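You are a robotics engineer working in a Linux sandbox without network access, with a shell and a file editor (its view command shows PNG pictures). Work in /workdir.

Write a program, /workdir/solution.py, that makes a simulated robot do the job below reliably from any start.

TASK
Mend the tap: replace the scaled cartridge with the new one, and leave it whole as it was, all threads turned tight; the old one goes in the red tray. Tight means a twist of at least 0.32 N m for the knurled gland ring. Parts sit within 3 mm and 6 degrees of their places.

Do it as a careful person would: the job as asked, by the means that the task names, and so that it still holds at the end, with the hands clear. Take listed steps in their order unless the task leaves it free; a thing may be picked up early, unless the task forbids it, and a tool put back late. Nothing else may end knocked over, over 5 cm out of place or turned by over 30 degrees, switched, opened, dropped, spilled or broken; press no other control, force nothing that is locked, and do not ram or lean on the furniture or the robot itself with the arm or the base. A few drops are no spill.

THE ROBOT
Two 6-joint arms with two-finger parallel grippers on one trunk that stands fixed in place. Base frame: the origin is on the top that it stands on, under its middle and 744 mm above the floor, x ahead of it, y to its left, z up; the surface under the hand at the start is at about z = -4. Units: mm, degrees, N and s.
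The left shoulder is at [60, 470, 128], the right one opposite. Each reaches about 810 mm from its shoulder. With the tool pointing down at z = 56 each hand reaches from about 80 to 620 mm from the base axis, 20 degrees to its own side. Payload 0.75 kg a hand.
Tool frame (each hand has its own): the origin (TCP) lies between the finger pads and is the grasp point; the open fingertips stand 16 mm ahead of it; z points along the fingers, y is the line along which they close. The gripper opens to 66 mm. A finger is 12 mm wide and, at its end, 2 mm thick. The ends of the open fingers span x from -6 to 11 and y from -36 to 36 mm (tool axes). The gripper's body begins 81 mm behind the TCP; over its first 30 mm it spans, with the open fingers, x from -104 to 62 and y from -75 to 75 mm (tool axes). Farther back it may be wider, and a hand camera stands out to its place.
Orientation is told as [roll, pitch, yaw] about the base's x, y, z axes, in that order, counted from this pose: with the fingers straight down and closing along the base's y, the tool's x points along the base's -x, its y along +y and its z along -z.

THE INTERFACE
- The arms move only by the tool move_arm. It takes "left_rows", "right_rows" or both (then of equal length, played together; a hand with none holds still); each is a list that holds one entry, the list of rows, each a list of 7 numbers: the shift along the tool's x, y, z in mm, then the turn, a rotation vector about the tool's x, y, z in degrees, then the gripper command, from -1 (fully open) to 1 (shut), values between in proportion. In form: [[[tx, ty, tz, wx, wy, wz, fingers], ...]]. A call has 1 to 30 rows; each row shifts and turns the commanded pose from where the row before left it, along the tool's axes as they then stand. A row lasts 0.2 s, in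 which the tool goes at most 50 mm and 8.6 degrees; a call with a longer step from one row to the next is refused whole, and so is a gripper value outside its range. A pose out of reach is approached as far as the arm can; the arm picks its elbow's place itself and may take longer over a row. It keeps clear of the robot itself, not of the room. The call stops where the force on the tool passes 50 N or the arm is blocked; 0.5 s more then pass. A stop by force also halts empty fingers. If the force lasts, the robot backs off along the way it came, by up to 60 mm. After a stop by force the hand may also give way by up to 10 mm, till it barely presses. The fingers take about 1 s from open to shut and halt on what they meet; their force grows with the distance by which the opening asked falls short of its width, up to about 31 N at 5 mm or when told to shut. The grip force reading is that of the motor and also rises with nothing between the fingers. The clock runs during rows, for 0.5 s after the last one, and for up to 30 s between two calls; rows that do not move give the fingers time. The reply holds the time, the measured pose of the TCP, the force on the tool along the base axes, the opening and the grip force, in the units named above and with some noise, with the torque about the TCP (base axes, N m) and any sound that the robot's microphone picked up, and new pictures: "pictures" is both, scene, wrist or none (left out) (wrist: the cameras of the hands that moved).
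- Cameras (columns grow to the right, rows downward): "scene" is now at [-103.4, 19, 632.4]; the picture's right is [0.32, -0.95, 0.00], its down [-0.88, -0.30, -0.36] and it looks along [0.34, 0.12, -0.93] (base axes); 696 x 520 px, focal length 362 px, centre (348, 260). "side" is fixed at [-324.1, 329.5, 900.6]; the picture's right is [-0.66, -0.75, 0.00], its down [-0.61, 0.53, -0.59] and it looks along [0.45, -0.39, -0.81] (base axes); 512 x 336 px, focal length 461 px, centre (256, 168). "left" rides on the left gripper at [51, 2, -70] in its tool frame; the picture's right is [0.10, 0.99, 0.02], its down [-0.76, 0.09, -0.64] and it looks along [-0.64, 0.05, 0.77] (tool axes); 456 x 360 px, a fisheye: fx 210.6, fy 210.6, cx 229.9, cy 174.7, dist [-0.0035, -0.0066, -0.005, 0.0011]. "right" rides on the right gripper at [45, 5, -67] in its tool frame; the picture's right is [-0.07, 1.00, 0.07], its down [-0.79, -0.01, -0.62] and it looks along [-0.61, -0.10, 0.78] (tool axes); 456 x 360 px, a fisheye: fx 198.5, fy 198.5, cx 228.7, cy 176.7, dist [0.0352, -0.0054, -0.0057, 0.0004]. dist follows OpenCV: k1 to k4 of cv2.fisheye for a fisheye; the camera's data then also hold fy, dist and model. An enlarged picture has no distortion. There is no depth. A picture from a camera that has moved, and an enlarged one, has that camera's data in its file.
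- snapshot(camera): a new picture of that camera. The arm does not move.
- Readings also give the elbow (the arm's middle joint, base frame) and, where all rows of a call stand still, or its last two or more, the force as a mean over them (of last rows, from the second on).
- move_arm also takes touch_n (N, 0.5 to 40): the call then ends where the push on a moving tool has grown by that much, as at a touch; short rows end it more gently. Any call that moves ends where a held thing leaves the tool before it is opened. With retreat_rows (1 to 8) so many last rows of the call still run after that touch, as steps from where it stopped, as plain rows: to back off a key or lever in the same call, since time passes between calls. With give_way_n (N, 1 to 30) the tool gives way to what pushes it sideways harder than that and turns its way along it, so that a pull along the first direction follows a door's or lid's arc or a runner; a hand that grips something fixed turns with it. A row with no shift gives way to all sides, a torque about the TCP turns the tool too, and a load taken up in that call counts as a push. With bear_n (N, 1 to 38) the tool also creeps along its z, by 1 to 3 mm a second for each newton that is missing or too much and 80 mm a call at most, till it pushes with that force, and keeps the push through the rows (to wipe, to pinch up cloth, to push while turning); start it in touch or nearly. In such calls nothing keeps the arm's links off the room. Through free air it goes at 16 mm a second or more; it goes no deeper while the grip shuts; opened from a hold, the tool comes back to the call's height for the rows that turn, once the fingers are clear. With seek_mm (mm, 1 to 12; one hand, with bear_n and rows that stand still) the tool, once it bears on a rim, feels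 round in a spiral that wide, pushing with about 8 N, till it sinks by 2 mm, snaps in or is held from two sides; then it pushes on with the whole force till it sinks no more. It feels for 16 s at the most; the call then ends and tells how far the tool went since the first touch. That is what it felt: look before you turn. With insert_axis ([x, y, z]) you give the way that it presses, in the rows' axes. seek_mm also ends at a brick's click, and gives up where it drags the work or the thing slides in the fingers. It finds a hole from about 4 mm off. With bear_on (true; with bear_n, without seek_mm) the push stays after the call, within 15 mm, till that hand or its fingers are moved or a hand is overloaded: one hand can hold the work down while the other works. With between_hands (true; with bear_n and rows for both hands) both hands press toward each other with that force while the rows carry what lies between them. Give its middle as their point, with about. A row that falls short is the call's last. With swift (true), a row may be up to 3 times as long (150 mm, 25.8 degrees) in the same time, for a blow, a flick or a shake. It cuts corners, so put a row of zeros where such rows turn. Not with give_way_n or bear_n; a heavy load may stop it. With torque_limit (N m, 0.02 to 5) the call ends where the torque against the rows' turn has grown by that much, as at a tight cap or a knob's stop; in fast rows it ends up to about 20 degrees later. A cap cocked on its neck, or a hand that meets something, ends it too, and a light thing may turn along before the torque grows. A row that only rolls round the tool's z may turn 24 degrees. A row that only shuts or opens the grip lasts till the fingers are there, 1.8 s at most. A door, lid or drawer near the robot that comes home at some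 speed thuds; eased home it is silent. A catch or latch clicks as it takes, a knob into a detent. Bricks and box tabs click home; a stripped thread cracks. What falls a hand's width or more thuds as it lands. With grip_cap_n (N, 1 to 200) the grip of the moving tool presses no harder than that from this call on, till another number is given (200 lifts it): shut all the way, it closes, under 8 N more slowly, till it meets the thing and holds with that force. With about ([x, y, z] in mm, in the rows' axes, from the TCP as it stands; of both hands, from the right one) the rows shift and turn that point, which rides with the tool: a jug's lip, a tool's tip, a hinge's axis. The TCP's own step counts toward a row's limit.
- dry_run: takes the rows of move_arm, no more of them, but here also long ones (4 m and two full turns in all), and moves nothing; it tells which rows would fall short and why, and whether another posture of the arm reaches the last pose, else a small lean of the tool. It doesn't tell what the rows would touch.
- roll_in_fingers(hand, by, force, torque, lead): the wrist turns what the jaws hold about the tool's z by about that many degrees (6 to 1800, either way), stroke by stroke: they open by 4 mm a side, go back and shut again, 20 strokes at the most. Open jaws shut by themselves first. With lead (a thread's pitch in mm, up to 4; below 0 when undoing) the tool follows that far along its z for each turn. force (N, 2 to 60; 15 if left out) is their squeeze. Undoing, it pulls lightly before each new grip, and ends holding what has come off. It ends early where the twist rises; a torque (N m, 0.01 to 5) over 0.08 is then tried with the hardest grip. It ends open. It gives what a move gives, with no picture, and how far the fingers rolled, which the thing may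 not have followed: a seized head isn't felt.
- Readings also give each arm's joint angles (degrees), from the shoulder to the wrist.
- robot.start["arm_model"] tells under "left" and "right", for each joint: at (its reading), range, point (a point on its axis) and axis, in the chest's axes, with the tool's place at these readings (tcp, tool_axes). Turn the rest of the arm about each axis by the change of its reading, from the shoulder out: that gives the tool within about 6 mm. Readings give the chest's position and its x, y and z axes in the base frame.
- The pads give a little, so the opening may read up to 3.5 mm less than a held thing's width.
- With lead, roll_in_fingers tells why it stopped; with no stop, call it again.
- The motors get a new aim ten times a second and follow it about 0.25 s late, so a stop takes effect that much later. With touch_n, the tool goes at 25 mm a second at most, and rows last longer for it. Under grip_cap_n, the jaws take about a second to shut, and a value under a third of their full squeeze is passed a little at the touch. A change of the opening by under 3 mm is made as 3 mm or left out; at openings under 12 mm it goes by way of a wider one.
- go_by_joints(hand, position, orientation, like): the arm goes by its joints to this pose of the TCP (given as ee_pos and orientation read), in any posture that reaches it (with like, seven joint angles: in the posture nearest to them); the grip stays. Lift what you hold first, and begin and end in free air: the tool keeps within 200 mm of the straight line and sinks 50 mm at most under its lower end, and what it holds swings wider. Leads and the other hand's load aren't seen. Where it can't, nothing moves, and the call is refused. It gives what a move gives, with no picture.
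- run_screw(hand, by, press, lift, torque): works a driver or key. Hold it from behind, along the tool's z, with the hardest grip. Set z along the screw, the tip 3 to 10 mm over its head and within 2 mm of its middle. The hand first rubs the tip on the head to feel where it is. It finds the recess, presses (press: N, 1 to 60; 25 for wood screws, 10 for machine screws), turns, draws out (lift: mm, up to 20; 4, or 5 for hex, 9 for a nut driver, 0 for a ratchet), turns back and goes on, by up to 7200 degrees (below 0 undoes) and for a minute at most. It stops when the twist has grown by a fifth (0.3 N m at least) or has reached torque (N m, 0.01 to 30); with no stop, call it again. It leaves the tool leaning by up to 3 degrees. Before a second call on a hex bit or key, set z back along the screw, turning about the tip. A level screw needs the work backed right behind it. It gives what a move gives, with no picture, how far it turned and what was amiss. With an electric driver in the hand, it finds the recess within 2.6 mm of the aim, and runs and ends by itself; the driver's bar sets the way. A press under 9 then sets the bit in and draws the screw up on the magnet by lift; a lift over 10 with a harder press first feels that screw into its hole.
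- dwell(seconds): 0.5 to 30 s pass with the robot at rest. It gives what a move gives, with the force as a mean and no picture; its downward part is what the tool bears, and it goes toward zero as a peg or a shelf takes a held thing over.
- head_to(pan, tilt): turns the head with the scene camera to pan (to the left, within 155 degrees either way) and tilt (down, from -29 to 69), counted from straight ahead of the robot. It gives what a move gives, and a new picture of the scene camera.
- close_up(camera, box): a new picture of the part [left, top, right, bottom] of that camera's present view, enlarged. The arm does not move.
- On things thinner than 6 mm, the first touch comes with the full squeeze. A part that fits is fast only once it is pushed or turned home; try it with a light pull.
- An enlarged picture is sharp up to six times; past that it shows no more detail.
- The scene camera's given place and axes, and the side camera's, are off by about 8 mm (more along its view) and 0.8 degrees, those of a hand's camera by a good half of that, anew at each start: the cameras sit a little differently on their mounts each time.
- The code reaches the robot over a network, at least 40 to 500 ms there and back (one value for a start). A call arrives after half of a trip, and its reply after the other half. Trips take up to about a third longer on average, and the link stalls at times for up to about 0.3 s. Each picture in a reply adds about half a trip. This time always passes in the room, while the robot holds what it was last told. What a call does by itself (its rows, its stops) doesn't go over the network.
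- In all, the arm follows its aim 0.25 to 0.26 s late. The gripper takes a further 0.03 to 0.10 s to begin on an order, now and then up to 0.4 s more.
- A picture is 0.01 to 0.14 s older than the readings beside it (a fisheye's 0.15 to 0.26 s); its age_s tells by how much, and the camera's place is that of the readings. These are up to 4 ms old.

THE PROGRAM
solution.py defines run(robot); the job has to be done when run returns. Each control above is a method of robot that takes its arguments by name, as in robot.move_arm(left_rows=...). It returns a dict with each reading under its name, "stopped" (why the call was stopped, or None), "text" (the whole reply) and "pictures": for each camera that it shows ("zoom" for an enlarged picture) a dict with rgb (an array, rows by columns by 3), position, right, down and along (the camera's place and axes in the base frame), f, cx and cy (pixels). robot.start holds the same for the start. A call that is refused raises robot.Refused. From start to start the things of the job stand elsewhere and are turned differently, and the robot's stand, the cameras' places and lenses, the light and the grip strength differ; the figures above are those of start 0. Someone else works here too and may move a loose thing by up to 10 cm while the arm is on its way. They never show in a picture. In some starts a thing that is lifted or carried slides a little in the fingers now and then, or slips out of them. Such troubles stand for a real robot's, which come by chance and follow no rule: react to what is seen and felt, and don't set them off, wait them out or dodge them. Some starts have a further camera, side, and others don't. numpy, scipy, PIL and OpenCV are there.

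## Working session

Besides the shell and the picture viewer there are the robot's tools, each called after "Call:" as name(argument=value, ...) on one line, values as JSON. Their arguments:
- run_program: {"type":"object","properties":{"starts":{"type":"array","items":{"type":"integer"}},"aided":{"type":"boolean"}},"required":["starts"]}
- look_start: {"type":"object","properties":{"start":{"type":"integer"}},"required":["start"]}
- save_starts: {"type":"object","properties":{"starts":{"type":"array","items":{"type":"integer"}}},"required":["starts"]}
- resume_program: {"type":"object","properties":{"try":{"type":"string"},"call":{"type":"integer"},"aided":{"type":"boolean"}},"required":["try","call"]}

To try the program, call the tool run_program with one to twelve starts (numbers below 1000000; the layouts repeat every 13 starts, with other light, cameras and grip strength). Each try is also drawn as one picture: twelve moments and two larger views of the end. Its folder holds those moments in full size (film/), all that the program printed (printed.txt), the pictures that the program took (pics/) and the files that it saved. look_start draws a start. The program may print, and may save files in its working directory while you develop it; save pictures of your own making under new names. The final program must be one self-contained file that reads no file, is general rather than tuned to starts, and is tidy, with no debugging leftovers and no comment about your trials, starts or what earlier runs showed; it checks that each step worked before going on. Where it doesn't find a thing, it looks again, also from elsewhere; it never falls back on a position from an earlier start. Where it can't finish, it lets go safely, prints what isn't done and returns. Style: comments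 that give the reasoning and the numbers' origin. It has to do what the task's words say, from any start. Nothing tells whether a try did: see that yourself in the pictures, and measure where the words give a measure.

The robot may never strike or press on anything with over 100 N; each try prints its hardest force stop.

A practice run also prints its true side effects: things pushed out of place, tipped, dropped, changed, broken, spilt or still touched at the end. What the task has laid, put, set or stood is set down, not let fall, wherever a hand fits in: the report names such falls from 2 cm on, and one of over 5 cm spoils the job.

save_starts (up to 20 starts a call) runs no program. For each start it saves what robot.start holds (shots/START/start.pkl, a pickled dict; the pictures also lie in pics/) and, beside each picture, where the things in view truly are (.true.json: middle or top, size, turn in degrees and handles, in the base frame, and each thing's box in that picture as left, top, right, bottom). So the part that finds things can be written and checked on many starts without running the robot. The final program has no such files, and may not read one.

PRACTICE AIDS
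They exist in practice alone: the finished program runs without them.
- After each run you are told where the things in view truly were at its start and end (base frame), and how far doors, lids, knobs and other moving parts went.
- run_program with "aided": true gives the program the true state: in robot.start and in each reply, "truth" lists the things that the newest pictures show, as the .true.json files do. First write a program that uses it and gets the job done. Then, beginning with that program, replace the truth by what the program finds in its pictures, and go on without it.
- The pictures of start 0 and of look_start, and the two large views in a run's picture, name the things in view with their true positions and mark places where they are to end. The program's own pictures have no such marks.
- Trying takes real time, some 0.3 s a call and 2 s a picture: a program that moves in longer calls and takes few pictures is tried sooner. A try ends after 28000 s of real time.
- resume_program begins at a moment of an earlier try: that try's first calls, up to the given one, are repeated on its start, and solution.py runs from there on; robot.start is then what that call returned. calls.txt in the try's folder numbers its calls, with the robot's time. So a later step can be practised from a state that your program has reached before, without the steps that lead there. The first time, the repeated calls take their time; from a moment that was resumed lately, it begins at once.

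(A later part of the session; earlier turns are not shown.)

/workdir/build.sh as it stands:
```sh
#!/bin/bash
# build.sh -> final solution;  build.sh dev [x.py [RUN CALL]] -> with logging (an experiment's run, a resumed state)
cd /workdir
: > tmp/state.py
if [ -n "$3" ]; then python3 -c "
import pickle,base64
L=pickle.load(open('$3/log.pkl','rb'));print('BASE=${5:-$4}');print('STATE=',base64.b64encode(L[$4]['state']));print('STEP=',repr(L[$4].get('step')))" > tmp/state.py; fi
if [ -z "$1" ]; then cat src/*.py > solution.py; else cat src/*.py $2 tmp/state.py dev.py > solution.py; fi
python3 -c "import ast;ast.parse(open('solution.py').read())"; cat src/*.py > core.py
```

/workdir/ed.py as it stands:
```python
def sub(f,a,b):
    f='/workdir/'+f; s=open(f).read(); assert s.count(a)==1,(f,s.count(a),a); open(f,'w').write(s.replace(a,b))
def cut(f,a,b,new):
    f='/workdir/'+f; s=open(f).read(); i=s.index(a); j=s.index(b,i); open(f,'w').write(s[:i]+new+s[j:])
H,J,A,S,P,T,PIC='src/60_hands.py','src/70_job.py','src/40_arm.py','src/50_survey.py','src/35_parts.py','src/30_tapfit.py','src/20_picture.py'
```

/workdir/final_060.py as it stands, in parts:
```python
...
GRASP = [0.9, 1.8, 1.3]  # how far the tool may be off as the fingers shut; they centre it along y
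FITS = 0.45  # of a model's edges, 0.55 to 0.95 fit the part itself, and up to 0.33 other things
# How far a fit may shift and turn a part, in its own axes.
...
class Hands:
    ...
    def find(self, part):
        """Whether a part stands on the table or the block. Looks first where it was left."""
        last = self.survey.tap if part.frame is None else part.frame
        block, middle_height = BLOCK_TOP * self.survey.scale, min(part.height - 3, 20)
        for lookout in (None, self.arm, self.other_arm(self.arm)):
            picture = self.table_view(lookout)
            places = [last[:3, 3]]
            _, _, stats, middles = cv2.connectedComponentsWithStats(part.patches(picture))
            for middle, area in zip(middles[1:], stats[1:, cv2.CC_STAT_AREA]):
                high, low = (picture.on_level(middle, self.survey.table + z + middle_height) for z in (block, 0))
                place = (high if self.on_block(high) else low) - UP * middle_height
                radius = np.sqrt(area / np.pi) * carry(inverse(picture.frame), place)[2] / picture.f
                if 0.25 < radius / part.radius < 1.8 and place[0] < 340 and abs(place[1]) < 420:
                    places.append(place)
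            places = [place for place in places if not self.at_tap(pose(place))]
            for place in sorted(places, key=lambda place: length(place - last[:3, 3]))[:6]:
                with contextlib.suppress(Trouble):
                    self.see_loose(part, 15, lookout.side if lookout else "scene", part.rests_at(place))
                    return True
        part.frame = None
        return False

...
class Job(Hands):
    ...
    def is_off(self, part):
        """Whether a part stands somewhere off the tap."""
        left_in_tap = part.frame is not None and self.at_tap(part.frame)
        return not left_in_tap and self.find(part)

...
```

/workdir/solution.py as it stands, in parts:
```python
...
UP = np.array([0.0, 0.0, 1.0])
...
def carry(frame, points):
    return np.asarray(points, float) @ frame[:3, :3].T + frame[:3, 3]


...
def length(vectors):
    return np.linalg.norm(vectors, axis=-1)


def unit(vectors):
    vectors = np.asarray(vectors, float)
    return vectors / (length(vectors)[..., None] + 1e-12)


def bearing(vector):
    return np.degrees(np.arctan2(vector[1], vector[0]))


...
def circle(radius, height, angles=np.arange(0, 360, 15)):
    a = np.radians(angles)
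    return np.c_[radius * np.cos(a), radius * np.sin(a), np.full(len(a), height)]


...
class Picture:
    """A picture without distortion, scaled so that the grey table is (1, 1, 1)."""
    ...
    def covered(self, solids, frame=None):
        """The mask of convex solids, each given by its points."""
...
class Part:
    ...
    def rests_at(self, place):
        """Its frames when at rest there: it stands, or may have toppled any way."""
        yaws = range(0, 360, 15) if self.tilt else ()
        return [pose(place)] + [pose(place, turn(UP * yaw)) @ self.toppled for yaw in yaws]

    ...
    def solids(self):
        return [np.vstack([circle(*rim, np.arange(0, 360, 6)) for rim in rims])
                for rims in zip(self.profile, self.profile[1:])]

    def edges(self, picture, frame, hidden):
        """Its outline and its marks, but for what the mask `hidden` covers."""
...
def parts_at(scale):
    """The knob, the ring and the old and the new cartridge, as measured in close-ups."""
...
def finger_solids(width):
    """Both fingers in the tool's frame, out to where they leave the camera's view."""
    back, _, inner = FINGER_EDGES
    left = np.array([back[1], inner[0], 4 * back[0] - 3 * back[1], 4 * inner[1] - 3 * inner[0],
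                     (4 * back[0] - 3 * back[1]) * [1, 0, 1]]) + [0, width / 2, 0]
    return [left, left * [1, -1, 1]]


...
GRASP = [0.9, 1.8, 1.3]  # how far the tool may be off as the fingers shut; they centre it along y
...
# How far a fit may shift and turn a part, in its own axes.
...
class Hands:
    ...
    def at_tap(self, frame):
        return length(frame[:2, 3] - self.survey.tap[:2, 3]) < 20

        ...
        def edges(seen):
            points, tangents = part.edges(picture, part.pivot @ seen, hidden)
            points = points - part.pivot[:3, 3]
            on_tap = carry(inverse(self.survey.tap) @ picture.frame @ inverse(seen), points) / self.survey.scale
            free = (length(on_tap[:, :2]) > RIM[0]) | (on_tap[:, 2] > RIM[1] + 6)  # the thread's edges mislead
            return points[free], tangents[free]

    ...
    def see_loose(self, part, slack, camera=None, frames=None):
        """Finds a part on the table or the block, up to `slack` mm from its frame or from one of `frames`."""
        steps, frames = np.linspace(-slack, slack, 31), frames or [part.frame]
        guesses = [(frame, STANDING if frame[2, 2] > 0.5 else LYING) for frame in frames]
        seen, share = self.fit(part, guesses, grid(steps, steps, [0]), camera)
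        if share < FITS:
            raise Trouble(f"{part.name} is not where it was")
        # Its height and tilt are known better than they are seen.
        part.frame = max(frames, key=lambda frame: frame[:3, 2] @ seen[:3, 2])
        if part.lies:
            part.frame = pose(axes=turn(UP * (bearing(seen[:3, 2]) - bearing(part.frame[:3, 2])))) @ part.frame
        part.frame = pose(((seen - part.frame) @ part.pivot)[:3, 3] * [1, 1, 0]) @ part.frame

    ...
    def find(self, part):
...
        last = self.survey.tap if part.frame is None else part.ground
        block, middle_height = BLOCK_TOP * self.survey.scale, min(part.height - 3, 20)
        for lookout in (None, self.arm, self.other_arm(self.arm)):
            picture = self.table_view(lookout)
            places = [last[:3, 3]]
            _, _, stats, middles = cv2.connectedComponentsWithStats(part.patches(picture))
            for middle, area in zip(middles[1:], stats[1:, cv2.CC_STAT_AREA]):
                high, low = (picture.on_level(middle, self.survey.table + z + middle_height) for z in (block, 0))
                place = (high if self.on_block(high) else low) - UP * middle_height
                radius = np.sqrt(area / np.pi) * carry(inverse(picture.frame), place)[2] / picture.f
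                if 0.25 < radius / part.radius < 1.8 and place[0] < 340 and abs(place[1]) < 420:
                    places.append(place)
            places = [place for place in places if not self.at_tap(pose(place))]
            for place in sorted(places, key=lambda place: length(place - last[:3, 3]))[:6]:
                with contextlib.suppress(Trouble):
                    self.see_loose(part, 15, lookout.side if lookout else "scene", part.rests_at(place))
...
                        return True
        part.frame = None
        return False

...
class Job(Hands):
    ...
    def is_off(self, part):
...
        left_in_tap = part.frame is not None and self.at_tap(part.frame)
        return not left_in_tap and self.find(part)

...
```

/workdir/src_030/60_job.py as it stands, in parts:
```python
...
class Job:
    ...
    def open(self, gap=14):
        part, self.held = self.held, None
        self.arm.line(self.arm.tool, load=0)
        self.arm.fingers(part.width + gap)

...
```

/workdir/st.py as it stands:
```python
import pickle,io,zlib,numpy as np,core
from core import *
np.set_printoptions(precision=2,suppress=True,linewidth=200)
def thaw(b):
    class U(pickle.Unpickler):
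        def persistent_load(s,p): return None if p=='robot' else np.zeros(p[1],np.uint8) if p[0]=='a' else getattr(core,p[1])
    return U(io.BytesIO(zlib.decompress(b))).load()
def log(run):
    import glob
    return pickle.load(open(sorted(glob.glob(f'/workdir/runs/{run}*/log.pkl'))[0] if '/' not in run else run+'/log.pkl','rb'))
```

```bash
cd /workdir && cp final_060.py solution.py; for d in runs/064_*; do echo $d; sed -n '/===== bin_old/,$p' $d/out.txt | grep "=====\|SEE loose\|TROUBLE\|TRUTH" | sed 's/TRUTH.*\(knurled:[^t]*t[0-9]*\).*/\1/; s/moved.*centre/c/' | tr -s ' ' | cut -c1-120 | head -28; done
```

```text
runs/064_start223
[168] ===== bin_old
[172] SEE loose ring share 0.75 c [ 26.7 -161.1 2.9] tilt 0.4 ([25.0, -164.0, -2.0], 0)
[177] SEE loose ring share 0.87 c [ 26. -162.1 -0.2] tilt 0.1 ([25.0, -164.0, -2.0], 0)
[179] SEE loose ring share 0.88 c [ 26. -162. -0.3] tilt 0.1 ([25.0, -164.0, -2.0], 0)
[183] SEE loose ring share 0.8 c [ 25.6 -162.1 -0.9] tilt 0.1 ([25.0, -164.0, -2.0], 0)
[198] knurled:[55, -270, -2] y12 t180
[198] ===== undo_ring
[201] SEE loose ring share 0.11 c [323.2 -90.3 2.2] tilt 0.3 ([55.0, -270.0, -2.0], 180)
[202] SEE loose ring share 0.25 c [ 53.8 -262.1 2.6] tilt 0.6 ([55.0, -270.0, -2.0], 180)
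[203] SEE loose ring share 0.09 c [-101.7 -335.2 1.9] tilt 0.1 ([55.0, -270.0, -2.0], 180)
[204] SEE loose ring share 0.37 c [-145.2 -368.4 16.6] tilt 91.1 ([55.0, -270.0, -2.0], 180)
[205] SEE loose ring share 0.11 c [-169.7 298.3 2.5] tilt 0.1 ([55.0, -270.0, -2.0], 180)
[209] SEE loose ring share 0.11 c [196.4 -50.3 2.1] tilt 0.0 ([55.0, -270.0, -2.0], 180)
[210] SEE loose ring share 0.19 c [ 165.3 -310.6 1.9] tilt 0.1 ([55.0, -270.0, -2.0], 180)
[227] TROUBLE the fingers missed the gland ring ['undo_ring', 'take_off', 'unscrew', 'grasp_in_tap']
[227] knurled:[55, -270, -2] y12 t180
[230] ===== undo_ring
[236] SEE loose ring share 0.11 c [323. -90.2 2. ] tilt 0.3 ([55.0, -270.0, -2.0], 180)
[237] SEE loose ring share 0.27 c [ 53.5 -261.9 2.3] tilt 0.4 ([55.0, -270.0, -2.0], 180)
[238] SEE loose ring share 0.1 c [ -8.6 -363.3 2. ] tilt 0.1 ([55.0, -270.0, -2.0], 180)
[239] SEE loose ring share 0.07 c [ -72.4 -343.5 2.2] tilt 0.1 ([55.0, -270.0, -2.0], 180)
[240] SEE loose ring share 0.1 c [-132. -352.6 2. ] tilt 0.1 ([55.0, -270.0, -2.0], 180)
[241] SEE loose ring share 0.13 c [-153.8 301.9 2.6] tilt 0.3 ([55.0, -270.0, -2.0], 180)
[245] SEE loose ring share 0.11 c [195.4 -51.4 1.8] tilt 0.0 ([55.0, -270.0, -2.0], 180)
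[246] SEE loose ring share 0.18 c [ 164.2 -310.7 1.6] tilt 0.0 ([55.0, -270.0, -2.0], 180)
[252] SEE loose ring share 0.0 c [-60.2 -93.3 1.8] tilt 0.0 ([55.0, -270.0, -2.0], 180)
[264] TROUBLE the fingers missed the gland ring ['undo_ring', 'take_off', 'unscrew', 'grasp_in_tap']
[264] knurled:[55, -270, -2] y12 t180
runs/064_start224
[155] ===== bin_old
[159] SEE loose ring share 0.79 c [ 120.3 -170. 8.1] tilt 0.6 ([124.0, -174.0, 8.0], 0)
[164] SEE loose ring share 0.84 c [ 122.1 -173.7 6.3] tilt 0.1 ([124.0, -174.0, 8.0], 0)
[166] SEE loose ring share 0.84 c [ 122.2 -174.6 6.3] tilt 0.2 ([124.0, -174.0, 8.0], 0)
[170] SEE loose ring share 0.8 c [ 122.4 -175.3 6.3] tilt 0.1 ([124.0, -174.0, 8.0], 0)
[185] knurled:[-30, -256, 23] y94 t90
[185] ===== undo_ring
[188] SEE loose ring share 0.36 c [ 338. -237.5 23.2] tilt 89.8 ([-30.0, -256.0, 23.0], 90)
[189] SEE loose ring share 0.35 c [-146.8 -363.5 23.2] tilt 90.9 ([-30.0, -256.0, 23.0], 90)
[193] SEE loose ring share 0.44 c [117.9 -42.9 35.3] tilt 0.4 ([-30.0, -256.0, 23.0], 90)
[194] SEE loose ring share 0.15 c [ 201.1 -223.7 8.4] tilt 0.1 ([-30.0, -256.0, 23.0], 90)
[195] SEE loose ring share 0.71 c [ -28.6 -252.6 23.5] tilt 89.6 ([-30.0, -256.0, 23.0], 90)
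[199] SEE loose ring share 0.79 c [ -30.7 -253.7 24.4] tilt 90.0 ([-30.0, -256.0, 23.0], 90)
[204] SEE loose ring share 0.69 c [ -30.4 -254.6 23.3] tilt 90.0 ([-30.0, -256.0, 23.0], 90)
[206] SEE loose ring share 0.56 c [ -30.7 -254.6 22.7] tilt 90.1 ([-30.0, -256.0, 23.0], 90)
[210] SEE loose ring share 0.75 c [ -30.6 -253.9 22.1] tilt 89.5 ([-30.0, -252.0, 23.0], 90)
[243] SEE loose ring share 0.66 c [ -35.6 -250. 9.7] tilt 0.2 ([-33.0, -255.0, 8.0], 0)
[243] knurled:[-33, -255, 8] y-168 t0
[243] ===== bin_old
[245] SEE loose ring share 0.68 c [ -35.6 -249.9 10. ] tilt 0.4 ([-33.0, -255.0, 8.0], 0)
[250] SEE loose ring share 0.87 c [ -33.5 -255.9 6.2] tilt 0.3 ([-33.0, -255.0, 8.0], 0)
[252] SEE loose ring share 0.85 c [ -32.5 -256.5 6.1] tilt 0.2 ([-33.0, -255.0, 8.0], 0)
[255] SEE loose ring share 0.8 c [ -31.9 -257.1 6.1] tilt 0.3 ([-33.0, -255.0, 8.0], 0)
[270] knurled:[-58, -261, 8] y62 t0
[270] ===== undo_ring
[273] SEE loose ring share 0.72 c [ -59.4 -255.3 9.6] tilt 0.4 ([-58.0, -261.0, 8.0], 0)
[273] knurled:[-58, -261, 8] y62 t0
[273] ===== withdraw
runs/064_start225
[164] ===== bin_old
[168] SEE loose ring share 0.77 c [ -6.5 -167.9 -1.2] tilt 0.4 ([-10.0, -166.0, -1.0], 0)
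[173] SEE loose ring share 0.86 c [ -6.8 -167. -3.5] tilt 0.4 ([-10.0, -166.0, -1.0], 0)
[175] SEE loose ring share 0.79 c [ -6.8 -168.1 -4.1] tilt 0.6 ([-10.0, -166.0, -1.0], 0)
[181] SEE loose ring share 0.81 c [ -6.9 -169.2 -4.9] tilt 0.6 ([-10.0, -166.0, -1.0], 0)
[196] knurled:[143, -275, 14] y-135 t90
[196] ===== undo_ring
[199] SEE loose ring share 0.76 c [ 146.9 -274.8 13. ] tilt 89.6 ([143.0, -275.0, 14.0], 90)
[203] SEE loose ring share 0.66 c [ 144.9 -278.6 13.6] tilt 89.7 ([143.0, -275.0, 14.0], 90)
[208] SEE loose ring share 0.65 c [ 143.7 -279.1 12.9] tilt 89.8 ([143.0, -275.0, 14.0], 90)
[210] SEE loose ring share 0.74 c [ 143.3 -279. 12.3] tilt 89.7 ([143.0, -275.0, 14.0], 90)
[215] SEE loose ring share 0.7 c [ 145.5 -276.9 11.3] tilt 89.5 ([146.0, -272.0, 13.0], 90)
[243] SEE loose ring share 0.81 c [ -13.7 -176.8 -1.2] tilt 0.4 ([-17.0, -175.0, -1.0], 0)
[243] knurled:[-17, -175, -1] y6 t0
[243] ===== bin_old
[245] SEE loose ring share 0.84 c [ -13.7 -176.8 -1.2] tilt 0.4 ([-17.0, -175.0, -1.0], 0)
[250] SEE loose ring share 0.84 c [ -14.2 -175.7 -3.3] tilt 0.3 ([-17.0, -175.0, -1.0], 0)
[252] SEE loose ring share 0.78 c [ -14.3 -177. -3.8] tilt 0.6 ([-17.0, -175.0, -1.0], 0)
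[260] TROUBLE the right hand has landed on something ['bin_old', 'pick_up', 'come_down', 'settle']
[260] knurled:[-17, -175, -1] y6 t0
[261] ===== bin_old
[265] SEE loose ring share 0.82 c [ -13.7 -176.7 -1.1] tilt 0.5 ([-17.0, -175.0, -1.0], 0)
[270] SEE loose ring share 0.83 c [ -14.2 -175.7 -3.2] tilt 0.4 ([-17.0, -175.0, -1.0], 0)
[272] SEE loose ring share 0.8 c [ -14.4 -177. -4.1] tilt 0.6 ([-17.0, -175.0, -1.0], 0)
[280] TROUBLE the right hand has landed on something ['bin_old', 'pick_up', 'come_down', 'settle']
[280] knurled:[-17, -175, -1] y6 t0
[281] ===== withdraw
[283] knurled:[-17, -175, -1] y6 t0
runs/064_start226
[160] ===== bin_old
[164] SEE loose ring share 0.78 c [ 8.2 -149.1 4.2] tilt 0.3 ([9.0, -147.0, 1.0], 0)
[169] SEE loose ring share 0.82 c [ 7.6 -149.8 3.1] tilt 0.1 ([9.0, -147.0, 1.0], 0)
[171] SEE loose ring share 0.7 c [ 7.1 -149.6 2. ] tilt 0.1 ([9.0, -147.0, 1.0], 0)
[182] SEE loose ring share 0.8 c [ 6.6 -149.4 1.6] tilt 0.3 ([9.0, -147.0, 1.0], 0)
[192] TROUBLE stopped in row 8 (right hand): the force on the tool passed its limit at 76 N (the readings are from after
[192] knurled:[6, -150, 118] y137 t87
[193] ===== bin_old
[197] SEE loose ring share 0.0 c [ 17.6 -160.4 2.4] tilt 0.0 ([275.0, -393.0, 321.0], 29)
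[198] SEE loose ring share 0.07 c [-75.4 125.1 2.9] tilt 0.2 ([275.0, -393.0, 321.0], 29)
[202] SEE loose ring share 0.0 c [ 6.6 -158.4 2.4] tilt 0.0 ([111.0, -179.0, 249.0], 43)
[203] SEE loose ring share 0.0 c [12.9 36.9 2.8] tilt 0.4 ([111.0, -179.0, 249.0], 43)
[204] SEE loose ring share 0.3 c [199.7 -89.5 17.8] tilt 89.4 ([111.0, -179.0, 249.0], 43)
[210] SEE loose ring share 0.07 c [ -14. -140.4 2.5] tilt 0.0 ([273.0, -389.0, 319.0], 36)
[211] SEE loose ring share 0.15 c [237. -40.7 3.1] tilt 0.3 ([273.0, -389.0, 319.0], 36)
[211] knurled:[273, -389, 319] y-176 t36
runs/064_start227
[169] ===== bin_old
[173] SEE loose ring share 0.65 c [ -12.5 -174. 2.6] tilt 0.3 ([-11.0, -174.0, -2.0], 0)
[178] SEE loose ring share 0.82 c [ -10.8 -177.8 -0.9] tilt 0.3 ([-11.0, -174.0, -2.0], 0)
[180] SEE loose ring share 0.04 c [ -3.1 -174.7 1.5] tilt 0.0 ([25.0, -117.0, -2.0], 0)
[180] TROUBLE the gland ring is not where it was ['bin_old', 'pick_up', 'see_loose']
[180] knurled:[25, -117, -2] y80 t0
[181] ===== bin_old
[185] SEE loose ring share 0.0 c [ 3.2 -162.8 1.4] tilt 0.0 ([25.0, -117.0, -2.0], 0)
[186] SEE loose ring share 0.47 c [ 22.3 -117.2 0.4] tilt 0.8 ([25.0, -117.0, -2.0], 0)
[192] SEE loose ring share 0.8 c [ 23.1 -118.9 0. ] tilt 0.3 ([25.0, -117.0, -2.0], 0)
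[194] SEE loose ring share 0.78 c [ 23.4 -119.1 -0. ] tilt 0.3 ([25.0, -117.0, -2.0], 0)
[200] SEE loose ring share 0.84 c [ 23.3 -119.2 0.2] tilt 0.2 ([25.0, -117.0, -2.0], 0)
[211] TROUBLE stopped in row 9 (right hand): the force on the tool passed its limit at 50 N (the readings are from after
[211] knurled:[134, -264, 87] y50 t91
[212] ===== withdraw
[235] knurled:[-4, -174, -2] y180 t0
runs/064_start228
[162] ===== bin_old
[166] SEE loose ring share 0.73 c [ 9.2 -164.5 10.5] tilt 0.3 ([7.0, -163.0, 4.0], 0)
[171] SEE loose ring share 0.8 c [ 8.9 -166. 6.4] tilt 0.2 ([7.0, -163.0, 4.0], 0)
[173] SEE loose ring share 0.8 c [ 9.1 -165.6 6.2] tilt 0.1 ([7.0, -163.0, 4.0], 0)
[176] SEE loose ring share 0.8 c [ 8.6 -165.1 5.9] tilt 0.3 ([7.0, -163.0, 4.0], 0)
[191] knurled:[137, -208, 4] y-25 t0
[191] ===== undo_ring
[194] SEE loose ring share 0.13 c [ 134.5 -195.6 9.1] tilt 0.1 ([137.0, -208.0, 4.0], 0)
[195] SEE loose ring share 0.8 c [ 137.7 -209.1 9.4] tilt 0.2 ([137.0, -208.0, 4.0], 0)
[195] knurled:[137, -208, 4] y-25 t0
[195] ===== bin_old
[197] SEE loose ring share 0.8 c [ 137.7 -209.1 9.3] tilt 0.1 ([137.0, -208.0, 4.0], 0)
[202] SEE loose ring share 0.7 c [ 137.8 -209.8 5.8] tilt 0.1 ([137.0, -208.0, 4.0], 0)
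[204] SEE loose ring share 0.75 c [ 137.2 -209.3 5.6] tilt 0.0 ([137.0, -208.0, 4.0], 0)
[210] SEE loose ring share 0.78 c [ 137.1 -208.9 5.6] tilt 0.3 ([137.0, -208.0, 4.0], 0)
[225] knurled:[183, -259, 4] y-102 t180
[225] ===== undo_ring
[228] SEE loose ring share 0.38 c [154.8 24.7 24.1] tilt 89.3 ([183.0, -259.0, 4.0], 180)
[229] SEE loose ring share 0.65 c [ 185.2 -261.4 8. ] tilt 0.2 ([183.0, -259.0, 4.0], 180)
[229] knurled:[183, -259, 4] y-102 t180
[229] ===== withdraw
[229] knurled:[183, -259, 4] y-102 t180
```

```bash
cd /workdir && cat > /tmp/e.py <<'EOF'
import sys; sys.path.insert(0,'/workdir')
from ed import *
sub(H,'''        on_edge = seen[2, 2] < 0.5 and not part.is_cartridge  # the ring's outline then mirrors the table
        if share < FITS - 0.07 * on_edge:
''','''        if share < FITS:
''')
sub(H,'''part.rests_at(place))
                    return True
''','''part.rests_at(place))
                    if not self.at_tap(part.frame):  # the pillar's foot looks much like the ring
                        return True
''')
sub(H,'and up to 0.33 other things','and under 0.4 other things')
sub(H,'Whether a part stands on the table or the block. Looks','Whether a part is on the table or the block. Looks')
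sub(J,'Whether a part stands somewhere off the tap.','Whether a part is found somewhere off the tap.')
EOF
python3 /tmp/e.py; ./build.sh; awk 'length>120{print FILENAME": "FNR}' solution.py; python3 -m pyflakes solution.py 2>&1 | head; diff final_060.py solution.py; wc -l solution.py
```

```text
python3.13: No module named pyflakes
384,386d383
< TOPPLED = 82.0  # the tilt of a cartridge that lies on its foot and its flange
< 
< 
391,393c388,391
<     circles on its upper side, `seat` the height of its foot in the tap, and
<     `hold` the radius and height at which the fingertips take it as it stands:
<     as far down as they can get, since it may slide a centimetre in them.
---
>     circles on its faces and `seams` those round its side. `tilt` is that of
>     the toppled part, `seat` the height of its foot in the tap, and `hold` the
>     radius and height at which the fingertips take it as it stands: as far
>     down as they can get, since it may slide a centimetre in them.
396,398c394,396
<     def __init__(self, name, colour, scale, profile, marks, seat, hold):
<         self.name, self.colour, self.seat = name, colour, seat * scale
<         self.profile, self.marks = np.array(profile) * scale, np.array(marks) * scale
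---
>     def __init__(self, name, colour, scale, profile, marks, seat, hold, seams=(), tilt=0):
>         self.name, self.colour, self.seat, self.tilt = name, colour, seat * scale, tilt
>         self.profile, self.marks, self.seams = (np.array(sizes) * scale for sizes in (profile, marks, seams))
401,404c399,402
<         # Lying, it is taken at its top, which is clear of whatever it has rolled against.
<         self.holds = np.array(hold) * scale, self.profile[-1] - [0, PAD + 2]
<         # Its frame when it lies over the origin with its top toward -x.
<         self.toppled = pose(UP * self.radius, turn(UP * 180) @ turn([0, TOPPLED, 0])) @ pose(-UP * self.height / 2)
---
>         # A lying cartridge is taken at its top, which is clear of whatever it has rolled against.
>         across = self.profile[-1] - [0, 2] if self.is_cartridge else np.array([self.radius, self.height / 2])
>         self.holds = np.array(hold) * scale, across - [0, PAD]
>         self.toppled = pose(axes=turn(UP * 180)) @ self.propped(tilt)
406a405,409
>     def propped(self, tilt):
>         """Its frame when it touches the ground with its middle over the origin and its top tilted toward x."""
>         frame = pose(axes=turn([0, tilt, 0])) @ pose(-UP * self.height / 2)
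>         return raised(frame, -carry(frame, np.vstack(self.solids()))[:, 2].min())
> 
415a419,422
>     def ground(self):
>         return self.frame @ inverse(self.attitude)
> 
>     @property
432,433c439,440
<         """Its frames when at rest there: it stands, or, if it is a cartridge, may have toppled any way."""
<         yaws = range(0, 360, 15) if self.is_cartridge else ()
---
>         """Its frames when at rest there: it stands, or may have toppled any way."""
>         yaws = range(0, 360, 15) if self.tilt else ()
476c483
<             if unit(eye - UP * height)[2] > 0.5:
---
>             if unit(eye - UP * height)[2] > (0.5 if self.is_cartridge else 0.15):
479,481c486,488
<         if unit(eye)[2] < 0.7:  # only a cartridge is seen from the side; its washer's seam then shows
<             near = bearing(eye) + np.arange(-60, 61, 4)
<             edges.append((circle(*self.profile[2], near), circle(1, 0, near + 90)))
---
>         for radius, height in self.seams if unit(eye)[2] < 0.7 else ():
>             near = bearing(eye) + np.arange(-60, 61, 48 / radius)
>             edges.append((circle(radius, height, near), circle(1, 0, near + 90)))
489c496
<                      marks=[(3.6, 62.1), (9.5, 46.7)], seat=68.1, hold=(9.4, 34.3))
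---
>                      marks=[(3.6, 62.1), (9.5, 46.7)], seams=[(11.9, 4)], tilt=82, seat=68.1, hold=(9.4, 34.3))
494c501,502
<                  marks=[(10.2, 16), (22.8, 14.2)], seat=89, hold=(23, 0.5)),
---
>                  marks=[(10.2, 16), (22.8, 14.2)], seams=[(22.8, 0), (22.8, 11.4), (22.8, 14.4)], tilt=90,
>                  seat=89, hold=(23, 0.5)),
897c905
< FITS = 0.45  # of a model's edges, 0.55 to 0.95 fit the part itself, and up to 0.33 other things
---
> FITS = 0.45  # of a model's edges, 0.55 to 0.95 fit the part itself, and under 0.4 other things
924a933
>         self.parts = ()
982c991,992
<             if part.is_twin(picture, picture.covered(part.solids(), part.pivot @ seen) > hidden):
---
>             shape = picture.covered(part.solids(), part.pivot @ seen)
>             if (shape > hidden).sum() < shape.sum() / 3 or part.is_twin(picture, shape > hidden):
1035,1036c1045,1046
<         """Whether a part stands on the table or the block. Looks first where it was left."""
<         last = self.survey.tap if part.frame is None else part.frame
---
>         """Whether a part is on the table or the block. Looks first where it was left."""
>         last = self.survey.tap if part.frame is None else part.ground
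1052c1062,1063
<                     return True
---
>                     if not self.at_tap(part.frame):  # the pillar's foot looks much like the ring
>                         return True
1147c1158,1159
<         top = (RIM if part.lies else KNOB_EDGE)[1] + 5  # the tap is empty while a cartridge lies about
---
>         # The tap is empty while a cartridge lies about.
>         top = (RIM if part.lies and part.is_cartridge else KNOB_EDGE)[1] + 5
1159a1172,1178
>     def is_crowded(self, tool, part):
>         """Whether a finger, open for a part, would come down on another one; 15 mm cover its thickness."""
>         pads = carry(tool, np.outer([-0.5, 0.5], [0, part.width + PLAY, 0]))
>         middles = [(carry(other.frame, UP * other.height / 2), other.radius) for other in self.parts
>                    if other is not part and other.frame is not None and not self.at_tap(other.frame)]
>         return any(length((pads - middle)[:, :2]).min() < radius + 15 for middle, radius in middles)
> 
1177,1179c1196,1197
<             frames = [pose(place, turn(UP * (bearing(place - arm.shoulder) - roll))) for roll in rolls]
<             for frame in sorted(frames, key=lambda frame: self.overreach(frame @ inverse(grip))):
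<                 tool = frame @ inverse(grip)
---
>             tools = [pose(place, turn(UP * (bearing(place - arm.shoulder) - roll))) @ inverse(grip) for roll in rolls]
>             for tool in sorted(tools, key=lambda tool: (self.is_crowded(tool, part), self.overreach(tool))):
1185c1203
<                         return frame, grip, route
---
>                         return tool @ grip, grip, route
1190c1208
<         ground = part.frame @ inverse(part.attitude)
---
>         ground = part.ground
1293c1311,1315
<         """Stands the held part at the first of these places that the hand can get to; held across, it is laid."""
---
>         """Stands the held part at the first of these places that the hand can get to.
> 
>         Held across, a cartridge is laid. The ring is too low for the hand to
>         lean over 30 degrees; it is propped on its rim, and tips onto its foot.
>         """
1295c1317,1319
<         attitude = part.toppled if self.grip[2, 2] > -0.5 else np.eye(4)
---
>         slant = np.degrees(np.arctan2(length(self.grip[:2, 2]), -self.grip[2, 2]))
>         at_rest = part.toppled if part.is_cartridge and slant > 60 else np.eye(4)
>         attitude = part.propped(slant - 30) if not part.is_cartridge and slant > 50 else at_rest
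1305c1329
<         part.frame = ground @ attitude
---
>         part.frame = ground @ at_rest
1310c1334
<         """Stands up a cartridge if it has toppled.
---
>         """Stands up a part if it has toppled.
1313,1315c1337,1339
<         50 the other way, from behind, where there is nothing; thus its body
<         stays 30 mm over the table both times. Where there is no room to lean
<         the cartridge is first laid elsewhere.
---
>         up to 50 the other way, from behind, where there is nothing; thus its
>         body stays 30 mm over the table both times. Where there is no room to
>         lean, the part is first laid elsewhere.
1322a1347,1349
>                 if not part.is_cartridge:  # from afar, the ring's top is easily taken for its foot
>                     self.go_over(part, *self.holds_on(part, leans))
>                     self.see_loose(part, 12, frames=part.rests_at(part.ground[:3, 3]))
1325a1353,1354
>             if not (part.is_cartridge or self.find(part)):
>                 break
1397c1426
<         self.knob, self.ring, self.old, self.new = parts_at(survey.scale)
---
>         self.parts = self.knob, self.ring, self.old, self.new = parts_at(survey.scale)
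1402c1431
<         """Whether a part stands somewhere off the tap."""
---
>         """Whether a part is found somewhere off the tap."""
1411c1440
<                 return
---
>                 return self.stand_up(part)
1644 solution.py
```

```bash
cd /workdir && cat > /tmp/e.py <<'EOF'
import sys; sys.path.insert(0,'/workdir')
from ed import *
sub(H,'slant = np.degrees(np.arctan2(length(self.grip[:2, 2]), -self.grip[2, 2]))','slant = np.degrees(np.arctan2(self.grip[2, 0], -self.grip[2, 2]))  # of the fingers to its axis')
sub(H,'slant > 50 else at_rest','slant > 35 else at_rest')
sub(P,'''            if unit(eye - UP * height)[2] > (0.5 if self.is_cartridge else 0.15):
''','''            if unit(eye - UP * height)[2] > (0.5 if self.is_cartridge else 0.15):  # wide faces show even aslant
''')
sub(P,'''        for radius, height in self.seams if unit(eye)[2] < 0.7 else ():
            near = bearing(eye) + np.arange(-60, 61, 48 / radius)
            edges.append((circle(radius, height, near), circle(1, 0, near + 90)))
''','''        if unit(eye)[2] < 0.7:  # seen from the side, the near third of each seam shows
            for radius, height in self.seams:
                near = bearing(eye) + np.arange(-60, 61, 48 / radius)
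                edges.append((circle(radius, height, near), circle(1, 0, near + 90)))
''')
EOF
python3 /tmp/e.py; ./build.sh; awk 'length>120{print FILENAME": "FNR}' solution.py; cat > x11.py <<'EOF'
from st import *
import glob
out=[]
for d in sorted(glob.glob('runs/05[5-8]_*/log.pkl')+glob.glob('runs/061_*/log.pkl')):
    L=pickle.load(open(d,'rb'))
    for i,e in enumerate(L):
        if 'see' in e and e['k'].get('camera') in('left','right') and e['see'][3]>0.45:
            cam=e['k']['camera']; pic=Picture.__new__(Picture); z=e['r']['pictures']['zoom']; pic.frame=e['frame']; pic.f=z['f']; pic.centre=np.array([z['cx'],z['cy']]); pic.value=z['rgb'][...,0]
            part=[p for p in parts_at(e['scale']) if p.name==e['see'][0]][0]
            m=cv2.dilate(pic.covered([carry(e['tools'][cam],s) for s in finger_solids(e['widths'][cam])]),np.ones((13,13),np.uint8))
            c=pic.covered([carry(e['see'][2],s) for s in part.solids()]); out.append((round((c>m).sum()/max(c.sum(),1),2),d[5:-8],i,part.name))
print(len(out),*sorted(out)[:6],sep='\n')
EOF
python3 x11.py; rm -rf src_065; cp -r src src_065; cp solution.py final_065.py
```

```text
1623
(np.float64(0.72), '057_start230', 243, 'the new cartridge')
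(np.float64(0.72), '057_start230', 248, 'the new cartridge')
(np.float64(0.73), '055_start204', 249, 'the new cartridge')
(np.float64(0.73), '055_start204', 254, 'the new cartridge')
(np.float64(0.73), '057_start230', 250, 'the new cartridge')
(np.float64(0.74), '055_start209', 494, 'the new cartridge')
```

Call:
run_program(starts=[402701,402702,402703,402704,402705,402706,402707,402708,402709,402710,402711,402712])

```text
start 402701: the program ran to its end; ended at 743 s after 497 calls; force stops 0; side effects: none; picture: runs/065_start402701/film.png
truly, at the start (base frame, mm): new cartridge middle [110.0, -191.0, 28.0], turned -107.0 degrees; knurled gland ring middle [111.0, -55.0, 96.0], turned -99.0 degrees; blue tap knob middle [111.0, -55.0, 129.0], turned -99.0 degrees; red tray top [151.0, 264.0, 0.0], turned -98.0 degrees; leaflet middle [316.0, -243.0, 121.0], turned -82.0 degrees; red tray middle [151.0, 264.0, 11.0], turned -98.0 degrees
truly, at the end (base frame, mm): new cartridge middle [111.0, -55.0, 99.0], turned -44.0 degrees; knurled gland ring middle [111.0, -55.0, 96.0], turned -86.0 degrees; blue tap knob middle [111.0, -55.0, 129.0], turned -100.0 degrees; scaled cartridge middle [150.0, 261.0, 32.0], turned 79.0 degrees; red tray top [151.0, 264.0, 0.0], turned -98.0 degrees; leaflet middle [316.0, -243.0, 121.0], turned -82.0 degrees; red tray middle [151.0, 264.0, 11.0], turned -98.0 degrees
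The tap is mended.

start 402702: the program ran to its end; ended at 799 s after 787 calls; force stops 1, the hardest at 50 N; side effects: none; picture: runs/065_start402702/film.png
truly, at the start (base frame, mm): new cartridge middle [67.0, -342.0, 23.0], turned -125.0 degrees; knurled gland ring middle [107.0, -121.0, 89.0], turned -99.0 degrees; blue tap knob middle [107.0, -121.0, 121.0], turned -99.0 degrees; red tray top [142.0, 188.0, -4.0], turned -80.0 degrees; leaflet middle [336.0, -167.0, 132.0], turned -92.0 degrees
truly, at the end (base frame, mm): new cartridge middle [107.0, -121.0, 92.0], turned -130.0 degrees; knurled gland ring middle [107.0, -121.0, 89.0], turned 14.0 degrees; blue tap knob middle [107.0, -121.0, 121.0], turned -98.0 degrees; scaled cartridge middle [140.0, 185.0, 27.0], turned 60.0 degrees; red tray top [142.0, 188.0, -4.0], turned -80.0 degrees; leaflet middle [336.0, -167.0, 132.0], turned -92.0 degrees; red tray middle [142.0, 188.0, 7.0], turned -80.0 degrees
The tap is mended.

start 402703: the program ran to its end; ended at 810 s after 480 calls; force stops 0; side effects: none; picture: runs/065_start402703/film.png
truly, at the start (base frame, mm): new cartridge middle [158.0, -313.0, 22.0], turned -94.0 degrees; knurled gland ring middle [137.0, -90.0, 88.0], turned 109.0 degrees; blue tap knob middle [137.0, -90.0, 119.0], turned -81.0 degrees; red tray top [48.0, 228.0, -6.0], turned -111.0 degrees; leaflet middle [358.0, -244.0, 125.0], turned -69.0 degrees
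truly, at the end (base frame, mm): new cartridge middle [137.0, -90.0, 90.0], turned -95.0 degrees; knurled gland ring middle [137.0, -90.0, 87.0], turned 75.0 degrees; blue tap knob middle [137.0, -90.0, 119.0], turned -81.0 degrees; scaled cartridge middle [45.0, 228.0, 26.0], turned -104.0 degrees; red tray top [48.0, 228.0, -6.0], turned -111.0 degrees; leaflet middle [358.0, -244.0, 125.0], turned -69.0 degrees; red tray middle [48.0, 228.0, 5.0], turned -111.0 degrees
The tap is mended.

start 402704: the program ran to its end; ended at 705 s after 495 calls; force stops 0; side effects: none; picture: runs/065_start402704/film.png
truly, at the start (base frame, mm): new cartridge middle [49.0, -226.0, 31.0], turned -108.0 degrees; knurled gland ring middle [119.0, -40.0, 99.0], turned -63.0 degrees; blue tap knob middle [119.0, -40.0, 130.0], turned -97.0 degrees; scaled cartridge middle [119.0, -40.0, 101.0], turned -97.0 degrees; red tray top [80.0, 187.0, 4.0], turned -81.0 degrees; leaflet middle [324.0, -73.0, 126.0], turned -104.0 degrees; red tray middle [80.0, 187.0, 15.0], turned -81.0 degrees
truly, at the end (base frame, mm): new cartridge middle [118.0, -40.0, 101.0], turned -120.0 degrees; knurled gland ring middle [119.0, -40.0, 98.0], turned -141.0 degrees; blue tap knob middle [119.0, -40.0, 130.0], turned -98.0 degrees; scaled cartridge middle [79.0, 190.0, 35.0], turned 89.0 degrees; red tray top [80.0, 187.0, 4.0], turned -81.0 degrees; leaflet middle [324.0, -73.0, 126.0], turned -104.0 degrees; red tray middle [80.0, 187.0, 15.0], turned -81.0 degrees
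The tap is mended.

start 402705: the program ran to its end; ended at 794 s after 482 calls; force stops 0; side effects: none; picture: runs/065_start402705/film.png
truly, at the start (base frame, mm): new cartridge middle [5.0, -339.0, 23.0], turned -99.0 degrees; knurled gland ring middle [114.0, -108.0, 90.0], turned -91.0 degrees; blue tap knob middle [114.0, -108.0, 122.0], turned -91.0 degrees; red tray top [110.0, 204.0, -5.0], turned -86.0 degrees; leaflet middle [342.0, -169.0, 121.0], turned -84.0 degrees
truly, at the end (base frame, mm): new cartridge middle [114.0, -108.0, 93.0], turned -130.0 degrees; knurled gland ring middle [114.0, -108.0, 90.0], turned -120.0 degrees; blue tap knob middle [114.0, -108.0, 122.0], turned -93.0 degrees; scaled cartridge middle [109.0, 200.0, 27.0], turned 66.0 degrees; red tray top [111.0, 202.0, -5.0], turned -86.0 degrees; leaflet middle [342.0, -169.0, 121.0], turned -84.0 degrees; red tray middle [111.0, 202.0, 6.0], turned -86.0 degrees
The tap is mended.

start 402706: the program ran to its end; ended at 778 s after 470 calls; force stops 0; side effects: none; picture: runs/065_start402706/film.png
truly, at the start (base frame, mm): new cartridge middle [36.0, -243.0, 24.0], turned -102.0 degrees; knurled gland ring middle [121.0, -21.0, 90.0], turned -5.0 degrees; blue tap knob middle [121.0, -21.0, 122.0], turned -99.0 degrees; red tray top [176.0, 265.0, -4.0], turned -109.0 degrees; leaflet middle [328.0, -225.0, 120.0], turned -85.0 degrees; red tray middle [176.0, 265.0, 7.0], turned -109.0 degrees
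truly, at the end (base frame, mm): new cartridge middle [122.0, -21.0, 93.0], turned -112.0 degrees; knurled gland ring middle [121.0, -21.0, 90.0], turned -159.0 degrees; blue tap knob middle [121.0, -21.0, 122.0], turned -98.0 degrees; scaled cartridge middle [173.0, 263.0, 28.0], turned -98.0 degrees; red tray top [176.0, 265.0, -4.0], turned -109.0 degrees; leaflet middle [328.0, -225.0, 120.0], turned -85.0 degrees; red tray middle [176.0, 265.0, 7.0], turned -109.0 degrees
The tap is mended.

start 402707: the program ran to its end; ended at 777 s after 661 calls; force stops 0; side effects: none; picture: runs/065_start402707/film.png
truly, at the start (base frame, mm): new cartridge middle [140.0, -357.0, 21.0], turned -61.0 degrees; knurled gland ring middle [116.0, -125.0, 87.0], turned -90.0 degrees; blue tap knob middle [116.0, -125.0, 118.0], turned -90.0 degrees; scaled cartridge middle [116.0, -125.0, 89.0], turned -90.0 degrees; red tray top [92.0, 191.0, -5.0], turned -84.0 degrees; leaflet middle [369.0, -219.0, 133.0], turned -107.0 degrees
truly, at the end (base frame, mm): new cartridge middle [116.0, -125.0, 89.0], turned -58.0 degrees; knurled gland ring middle [116.0, -125.0, 87.0], turned 105.0 degrees; blue tap knob middle [116.0, -125.0, 118.0], turned -41.0 degrees; scaled cartridge middle [89.0, 188.0, 26.0], turned 64.0 degrees; red tray top [92.0, 191.0, -5.0], turned -84.0 degrees; leaflet middle [369.0, -219.0, 133.0], turned -107.0 degrees; red tray middle [92.0, 191.0, 6.0], turned -84.0 degrees
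Trouble: the knob is not where it was
The tap is mended.

start 402708: the program ran to its end; ended at 788 s after 552 calls; force stops 0; side effects: none; picture: runs/065_start402708/film.png
truly, at the start (base frame, mm): new cartridge middle [145.0, -345.0, 28.0], turned -105.0 degrees; knurled gland ring middle [130.0, -104.0, 96.0], turned -88.0 degrees; blue tap knob middle [130.0, -104.0, 129.0], turned -88.0 degrees; scaled cartridge middle [130.0, -104.0, 99.0], turned -88.0 degrees; red tray top [188.0, 110.0, -1.0], turned -100.0 degrees; leaflet middle [363.0, -194.0, 123.0], turned -70.0 degrees
truly, at the end (base frame, mm): new cartridge middle [131.0, -105.0, 99.0], turned -101.0 degrees; knurled gland ring middle [130.0, -104.0, 96.0], turned 82.0 degrees; blue tap knob middle [130.0, -104.0, 129.0], turned -86.0 degrees; scaled cartridge middle [184.0, 111.0, 32.0], turned 68.0 degrees; red tray top [188.0, 110.0, -1.0], turned -100.0 degrees; leaflet middle [363.0, -194.0, 123.0], turned -70.0 degrees; red tray middle [188.0, 110.0, 10.0], turned -100.0 degrees
Trouble: the new cartridge is not where it was
The tap is mended.

start 402709: the program ran to its end; ended at 738 s after 469 calls; force stops 0; side effects: none; picture: runs/065_start402709/film.png
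truly, at the start (base frame, mm): new cartridge middle [141.0, -292.0, 24.0], turned -99.0 degrees; knurled gland ring middle [119.0, -126.0, 89.0], turned 15.0 degrees; blue tap knob middle [119.0, -126.0, 119.0], turned -90.0 degrees; red tray top [80.0, 201.0, -3.0], turned -50.0 degrees; leaflet middle [379.0, -126.0, 123.0], turned -105.0 degrees
truly, at the end (base frame, mm): new cartridge middle [119.0, -126.0, 91.0], turned -95.0 degrees; knurled gland ring middle [119.0, -126.0, 88.0], turned -6.0 degrees; blue tap knob middle [119.0, -126.0, 119.0], turned -91.0 degrees; scaled cartridge middle [80.0, 202.0, 28.0], turned 51.0 degrees; red tray top [80.0, 201.0, -3.0], turned -50.0 degrees; leaflet middle [379.0, -126.0, 123.0], turned -105.0 degrees; red tray middle [80.0, 201.0, 9.0], turned -50.0 degrees
The tap is mended.

start 402710: the program ran to its end; ended at 694 s after 455 calls; force stops 0; side effects: none; picture: runs/065_start402710/film.png
truly, at the start (base frame, mm): new cartridge middle [63.0, -52.0, 26.0], turned -111.0 degrees; knurled gland ring middle [93.0, 119.0, 92.0], turned -154.0 degrees; blue tap knob middle [93.0, 119.0, 122.0], turned -105.0 degrees; scaled cartridge middle [93.0, 119.0, 93.0], turned -105.0 degrees; red tray top [248.0, 371.0, -1.0], turned -137.0 degrees; red tray middle [248.0, 371.0, 11.0], turned -137.0 degrees
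truly, at the end (base frame, mm): new cartridge middle [93.0, 118.0, 93.0], turned 152.0 degrees; knurled gland ring middle [93.0, 119.0, 90.0], turned -94.0 degrees; blue tap knob middle [93.0, 119.0, 122.0], turned -103.0 degrees; scaled cartridge middle [244.0, 369.0, 30.0], turned 74.0 degrees; red tray top [248.0, 370.0, -1.0], turned -137.0 degrees; red tray middle [248.0, 370.0, 11.0], turned -137.0 degrees; leaflet middle [283.0, -86.0, 122.0], turned -87.0 degrees
The tap is mended.

start 402711: the program ran to its end; ended at 850 s after 486 calls; force stops 0; side effects: none; picture: runs/065_start402711/film.png
truly, at the start (base frame, mm): new cartridge middle [98.0, -253.0, 26.0], turned -66.0 degrees; knurled gland ring middle [139.0, -104.0, 92.0], turned -123.0 degrees; blue tap knob middle [139.0, -104.0, 122.0], turned -86.0 degrees; red tray top [125.0, 226.0, -1.0], turned -115.0 degrees; leaflet middle [437.0, -69.0, 131.0], turned -69.0 degrees
truly, at the end (base frame, mm): new cartridge middle [139.0, -105.0, 93.0], turned -68.0 degrees; knurled gland ring middle [139.0, -104.0, 91.0], turned 78.0 degrees; blue tap knob middle [139.0, -104.0, 122.0], turned -85.0 degrees; scaled cartridge middle [120.0, 224.0, 30.0], turned 70.0 degrees; red tray top [125.0, 226.0, -1.0], turned -115.0 degrees; red tray middle [125.0, 226.0, 11.0], turned -115.0 degrees; leaflet middle [437.0, -69.0, 131.0], turned -69.0 degrees
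The tap is mended.

start 402712: the program ran to its end; ended at 872 s after 516 calls; force stops 0; side effects: none; picture: runs/065_start402712/film.png
truly, at the start (base frame, mm): new cartridge middle [177.0, -262.0, 30.0], turned -100.0 degrees; knurled gland ring middle [139.0, -121.0, 100.0], turned -27.0 degrees; blue tap knob middle [139.0, -121.0, 131.0], turned -88.0 degrees; red tray top [58.0, 172.0, 2.0], turned -86.0 degrees; leaflet middle [359.0, -267.0, 131.0], turned -89.0 degrees
truly, at the end (base frame, mm): new cartridge middle [139.0, -122.0, 101.0], turned 155.0 degrees; knurled gland ring middle [139.0, -121.0, 98.0], turned 13.0 degrees; blue tap knob middle [139.0, -121.0, 131.0], turned -87.0 degrees; scaled cartridge middle [53.0, 170.0, 34.0], turned 57.0 degrees; red tray top [58.0, 171.0, 2.0], turned -86.0 degrees; leaflet middle [359.0, -267.0, 131.0], turned -89.0 degrees
The tap is mended.
```

```bash
cd /workdir && grep -vn "move_arm$\|close_up$\|dry_run$" runs/065_start402702/calls.txt | head; awk '{if($4!="move_arm"){if(n>25)print "run of",n,"moves ending at call",$1,$2"s"; n=0}else n++}' runs/065_start402702/calls.txt
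```

```text
3:3 4.1 s go_by_joints
6:6 7.8 s go_by_joints
7:7 9.2 s head_to
176:176 276.0 s head_to
273:273 417.3 s head_to
787:787 799.0 s head_to
run of 27 moves ending at call 157 243.9s
run of 41 moves ending at call 222 343.1s
run of 58 moves ending at call 620 547.7s
run of 38 moves ending at call 785 793.1s
```

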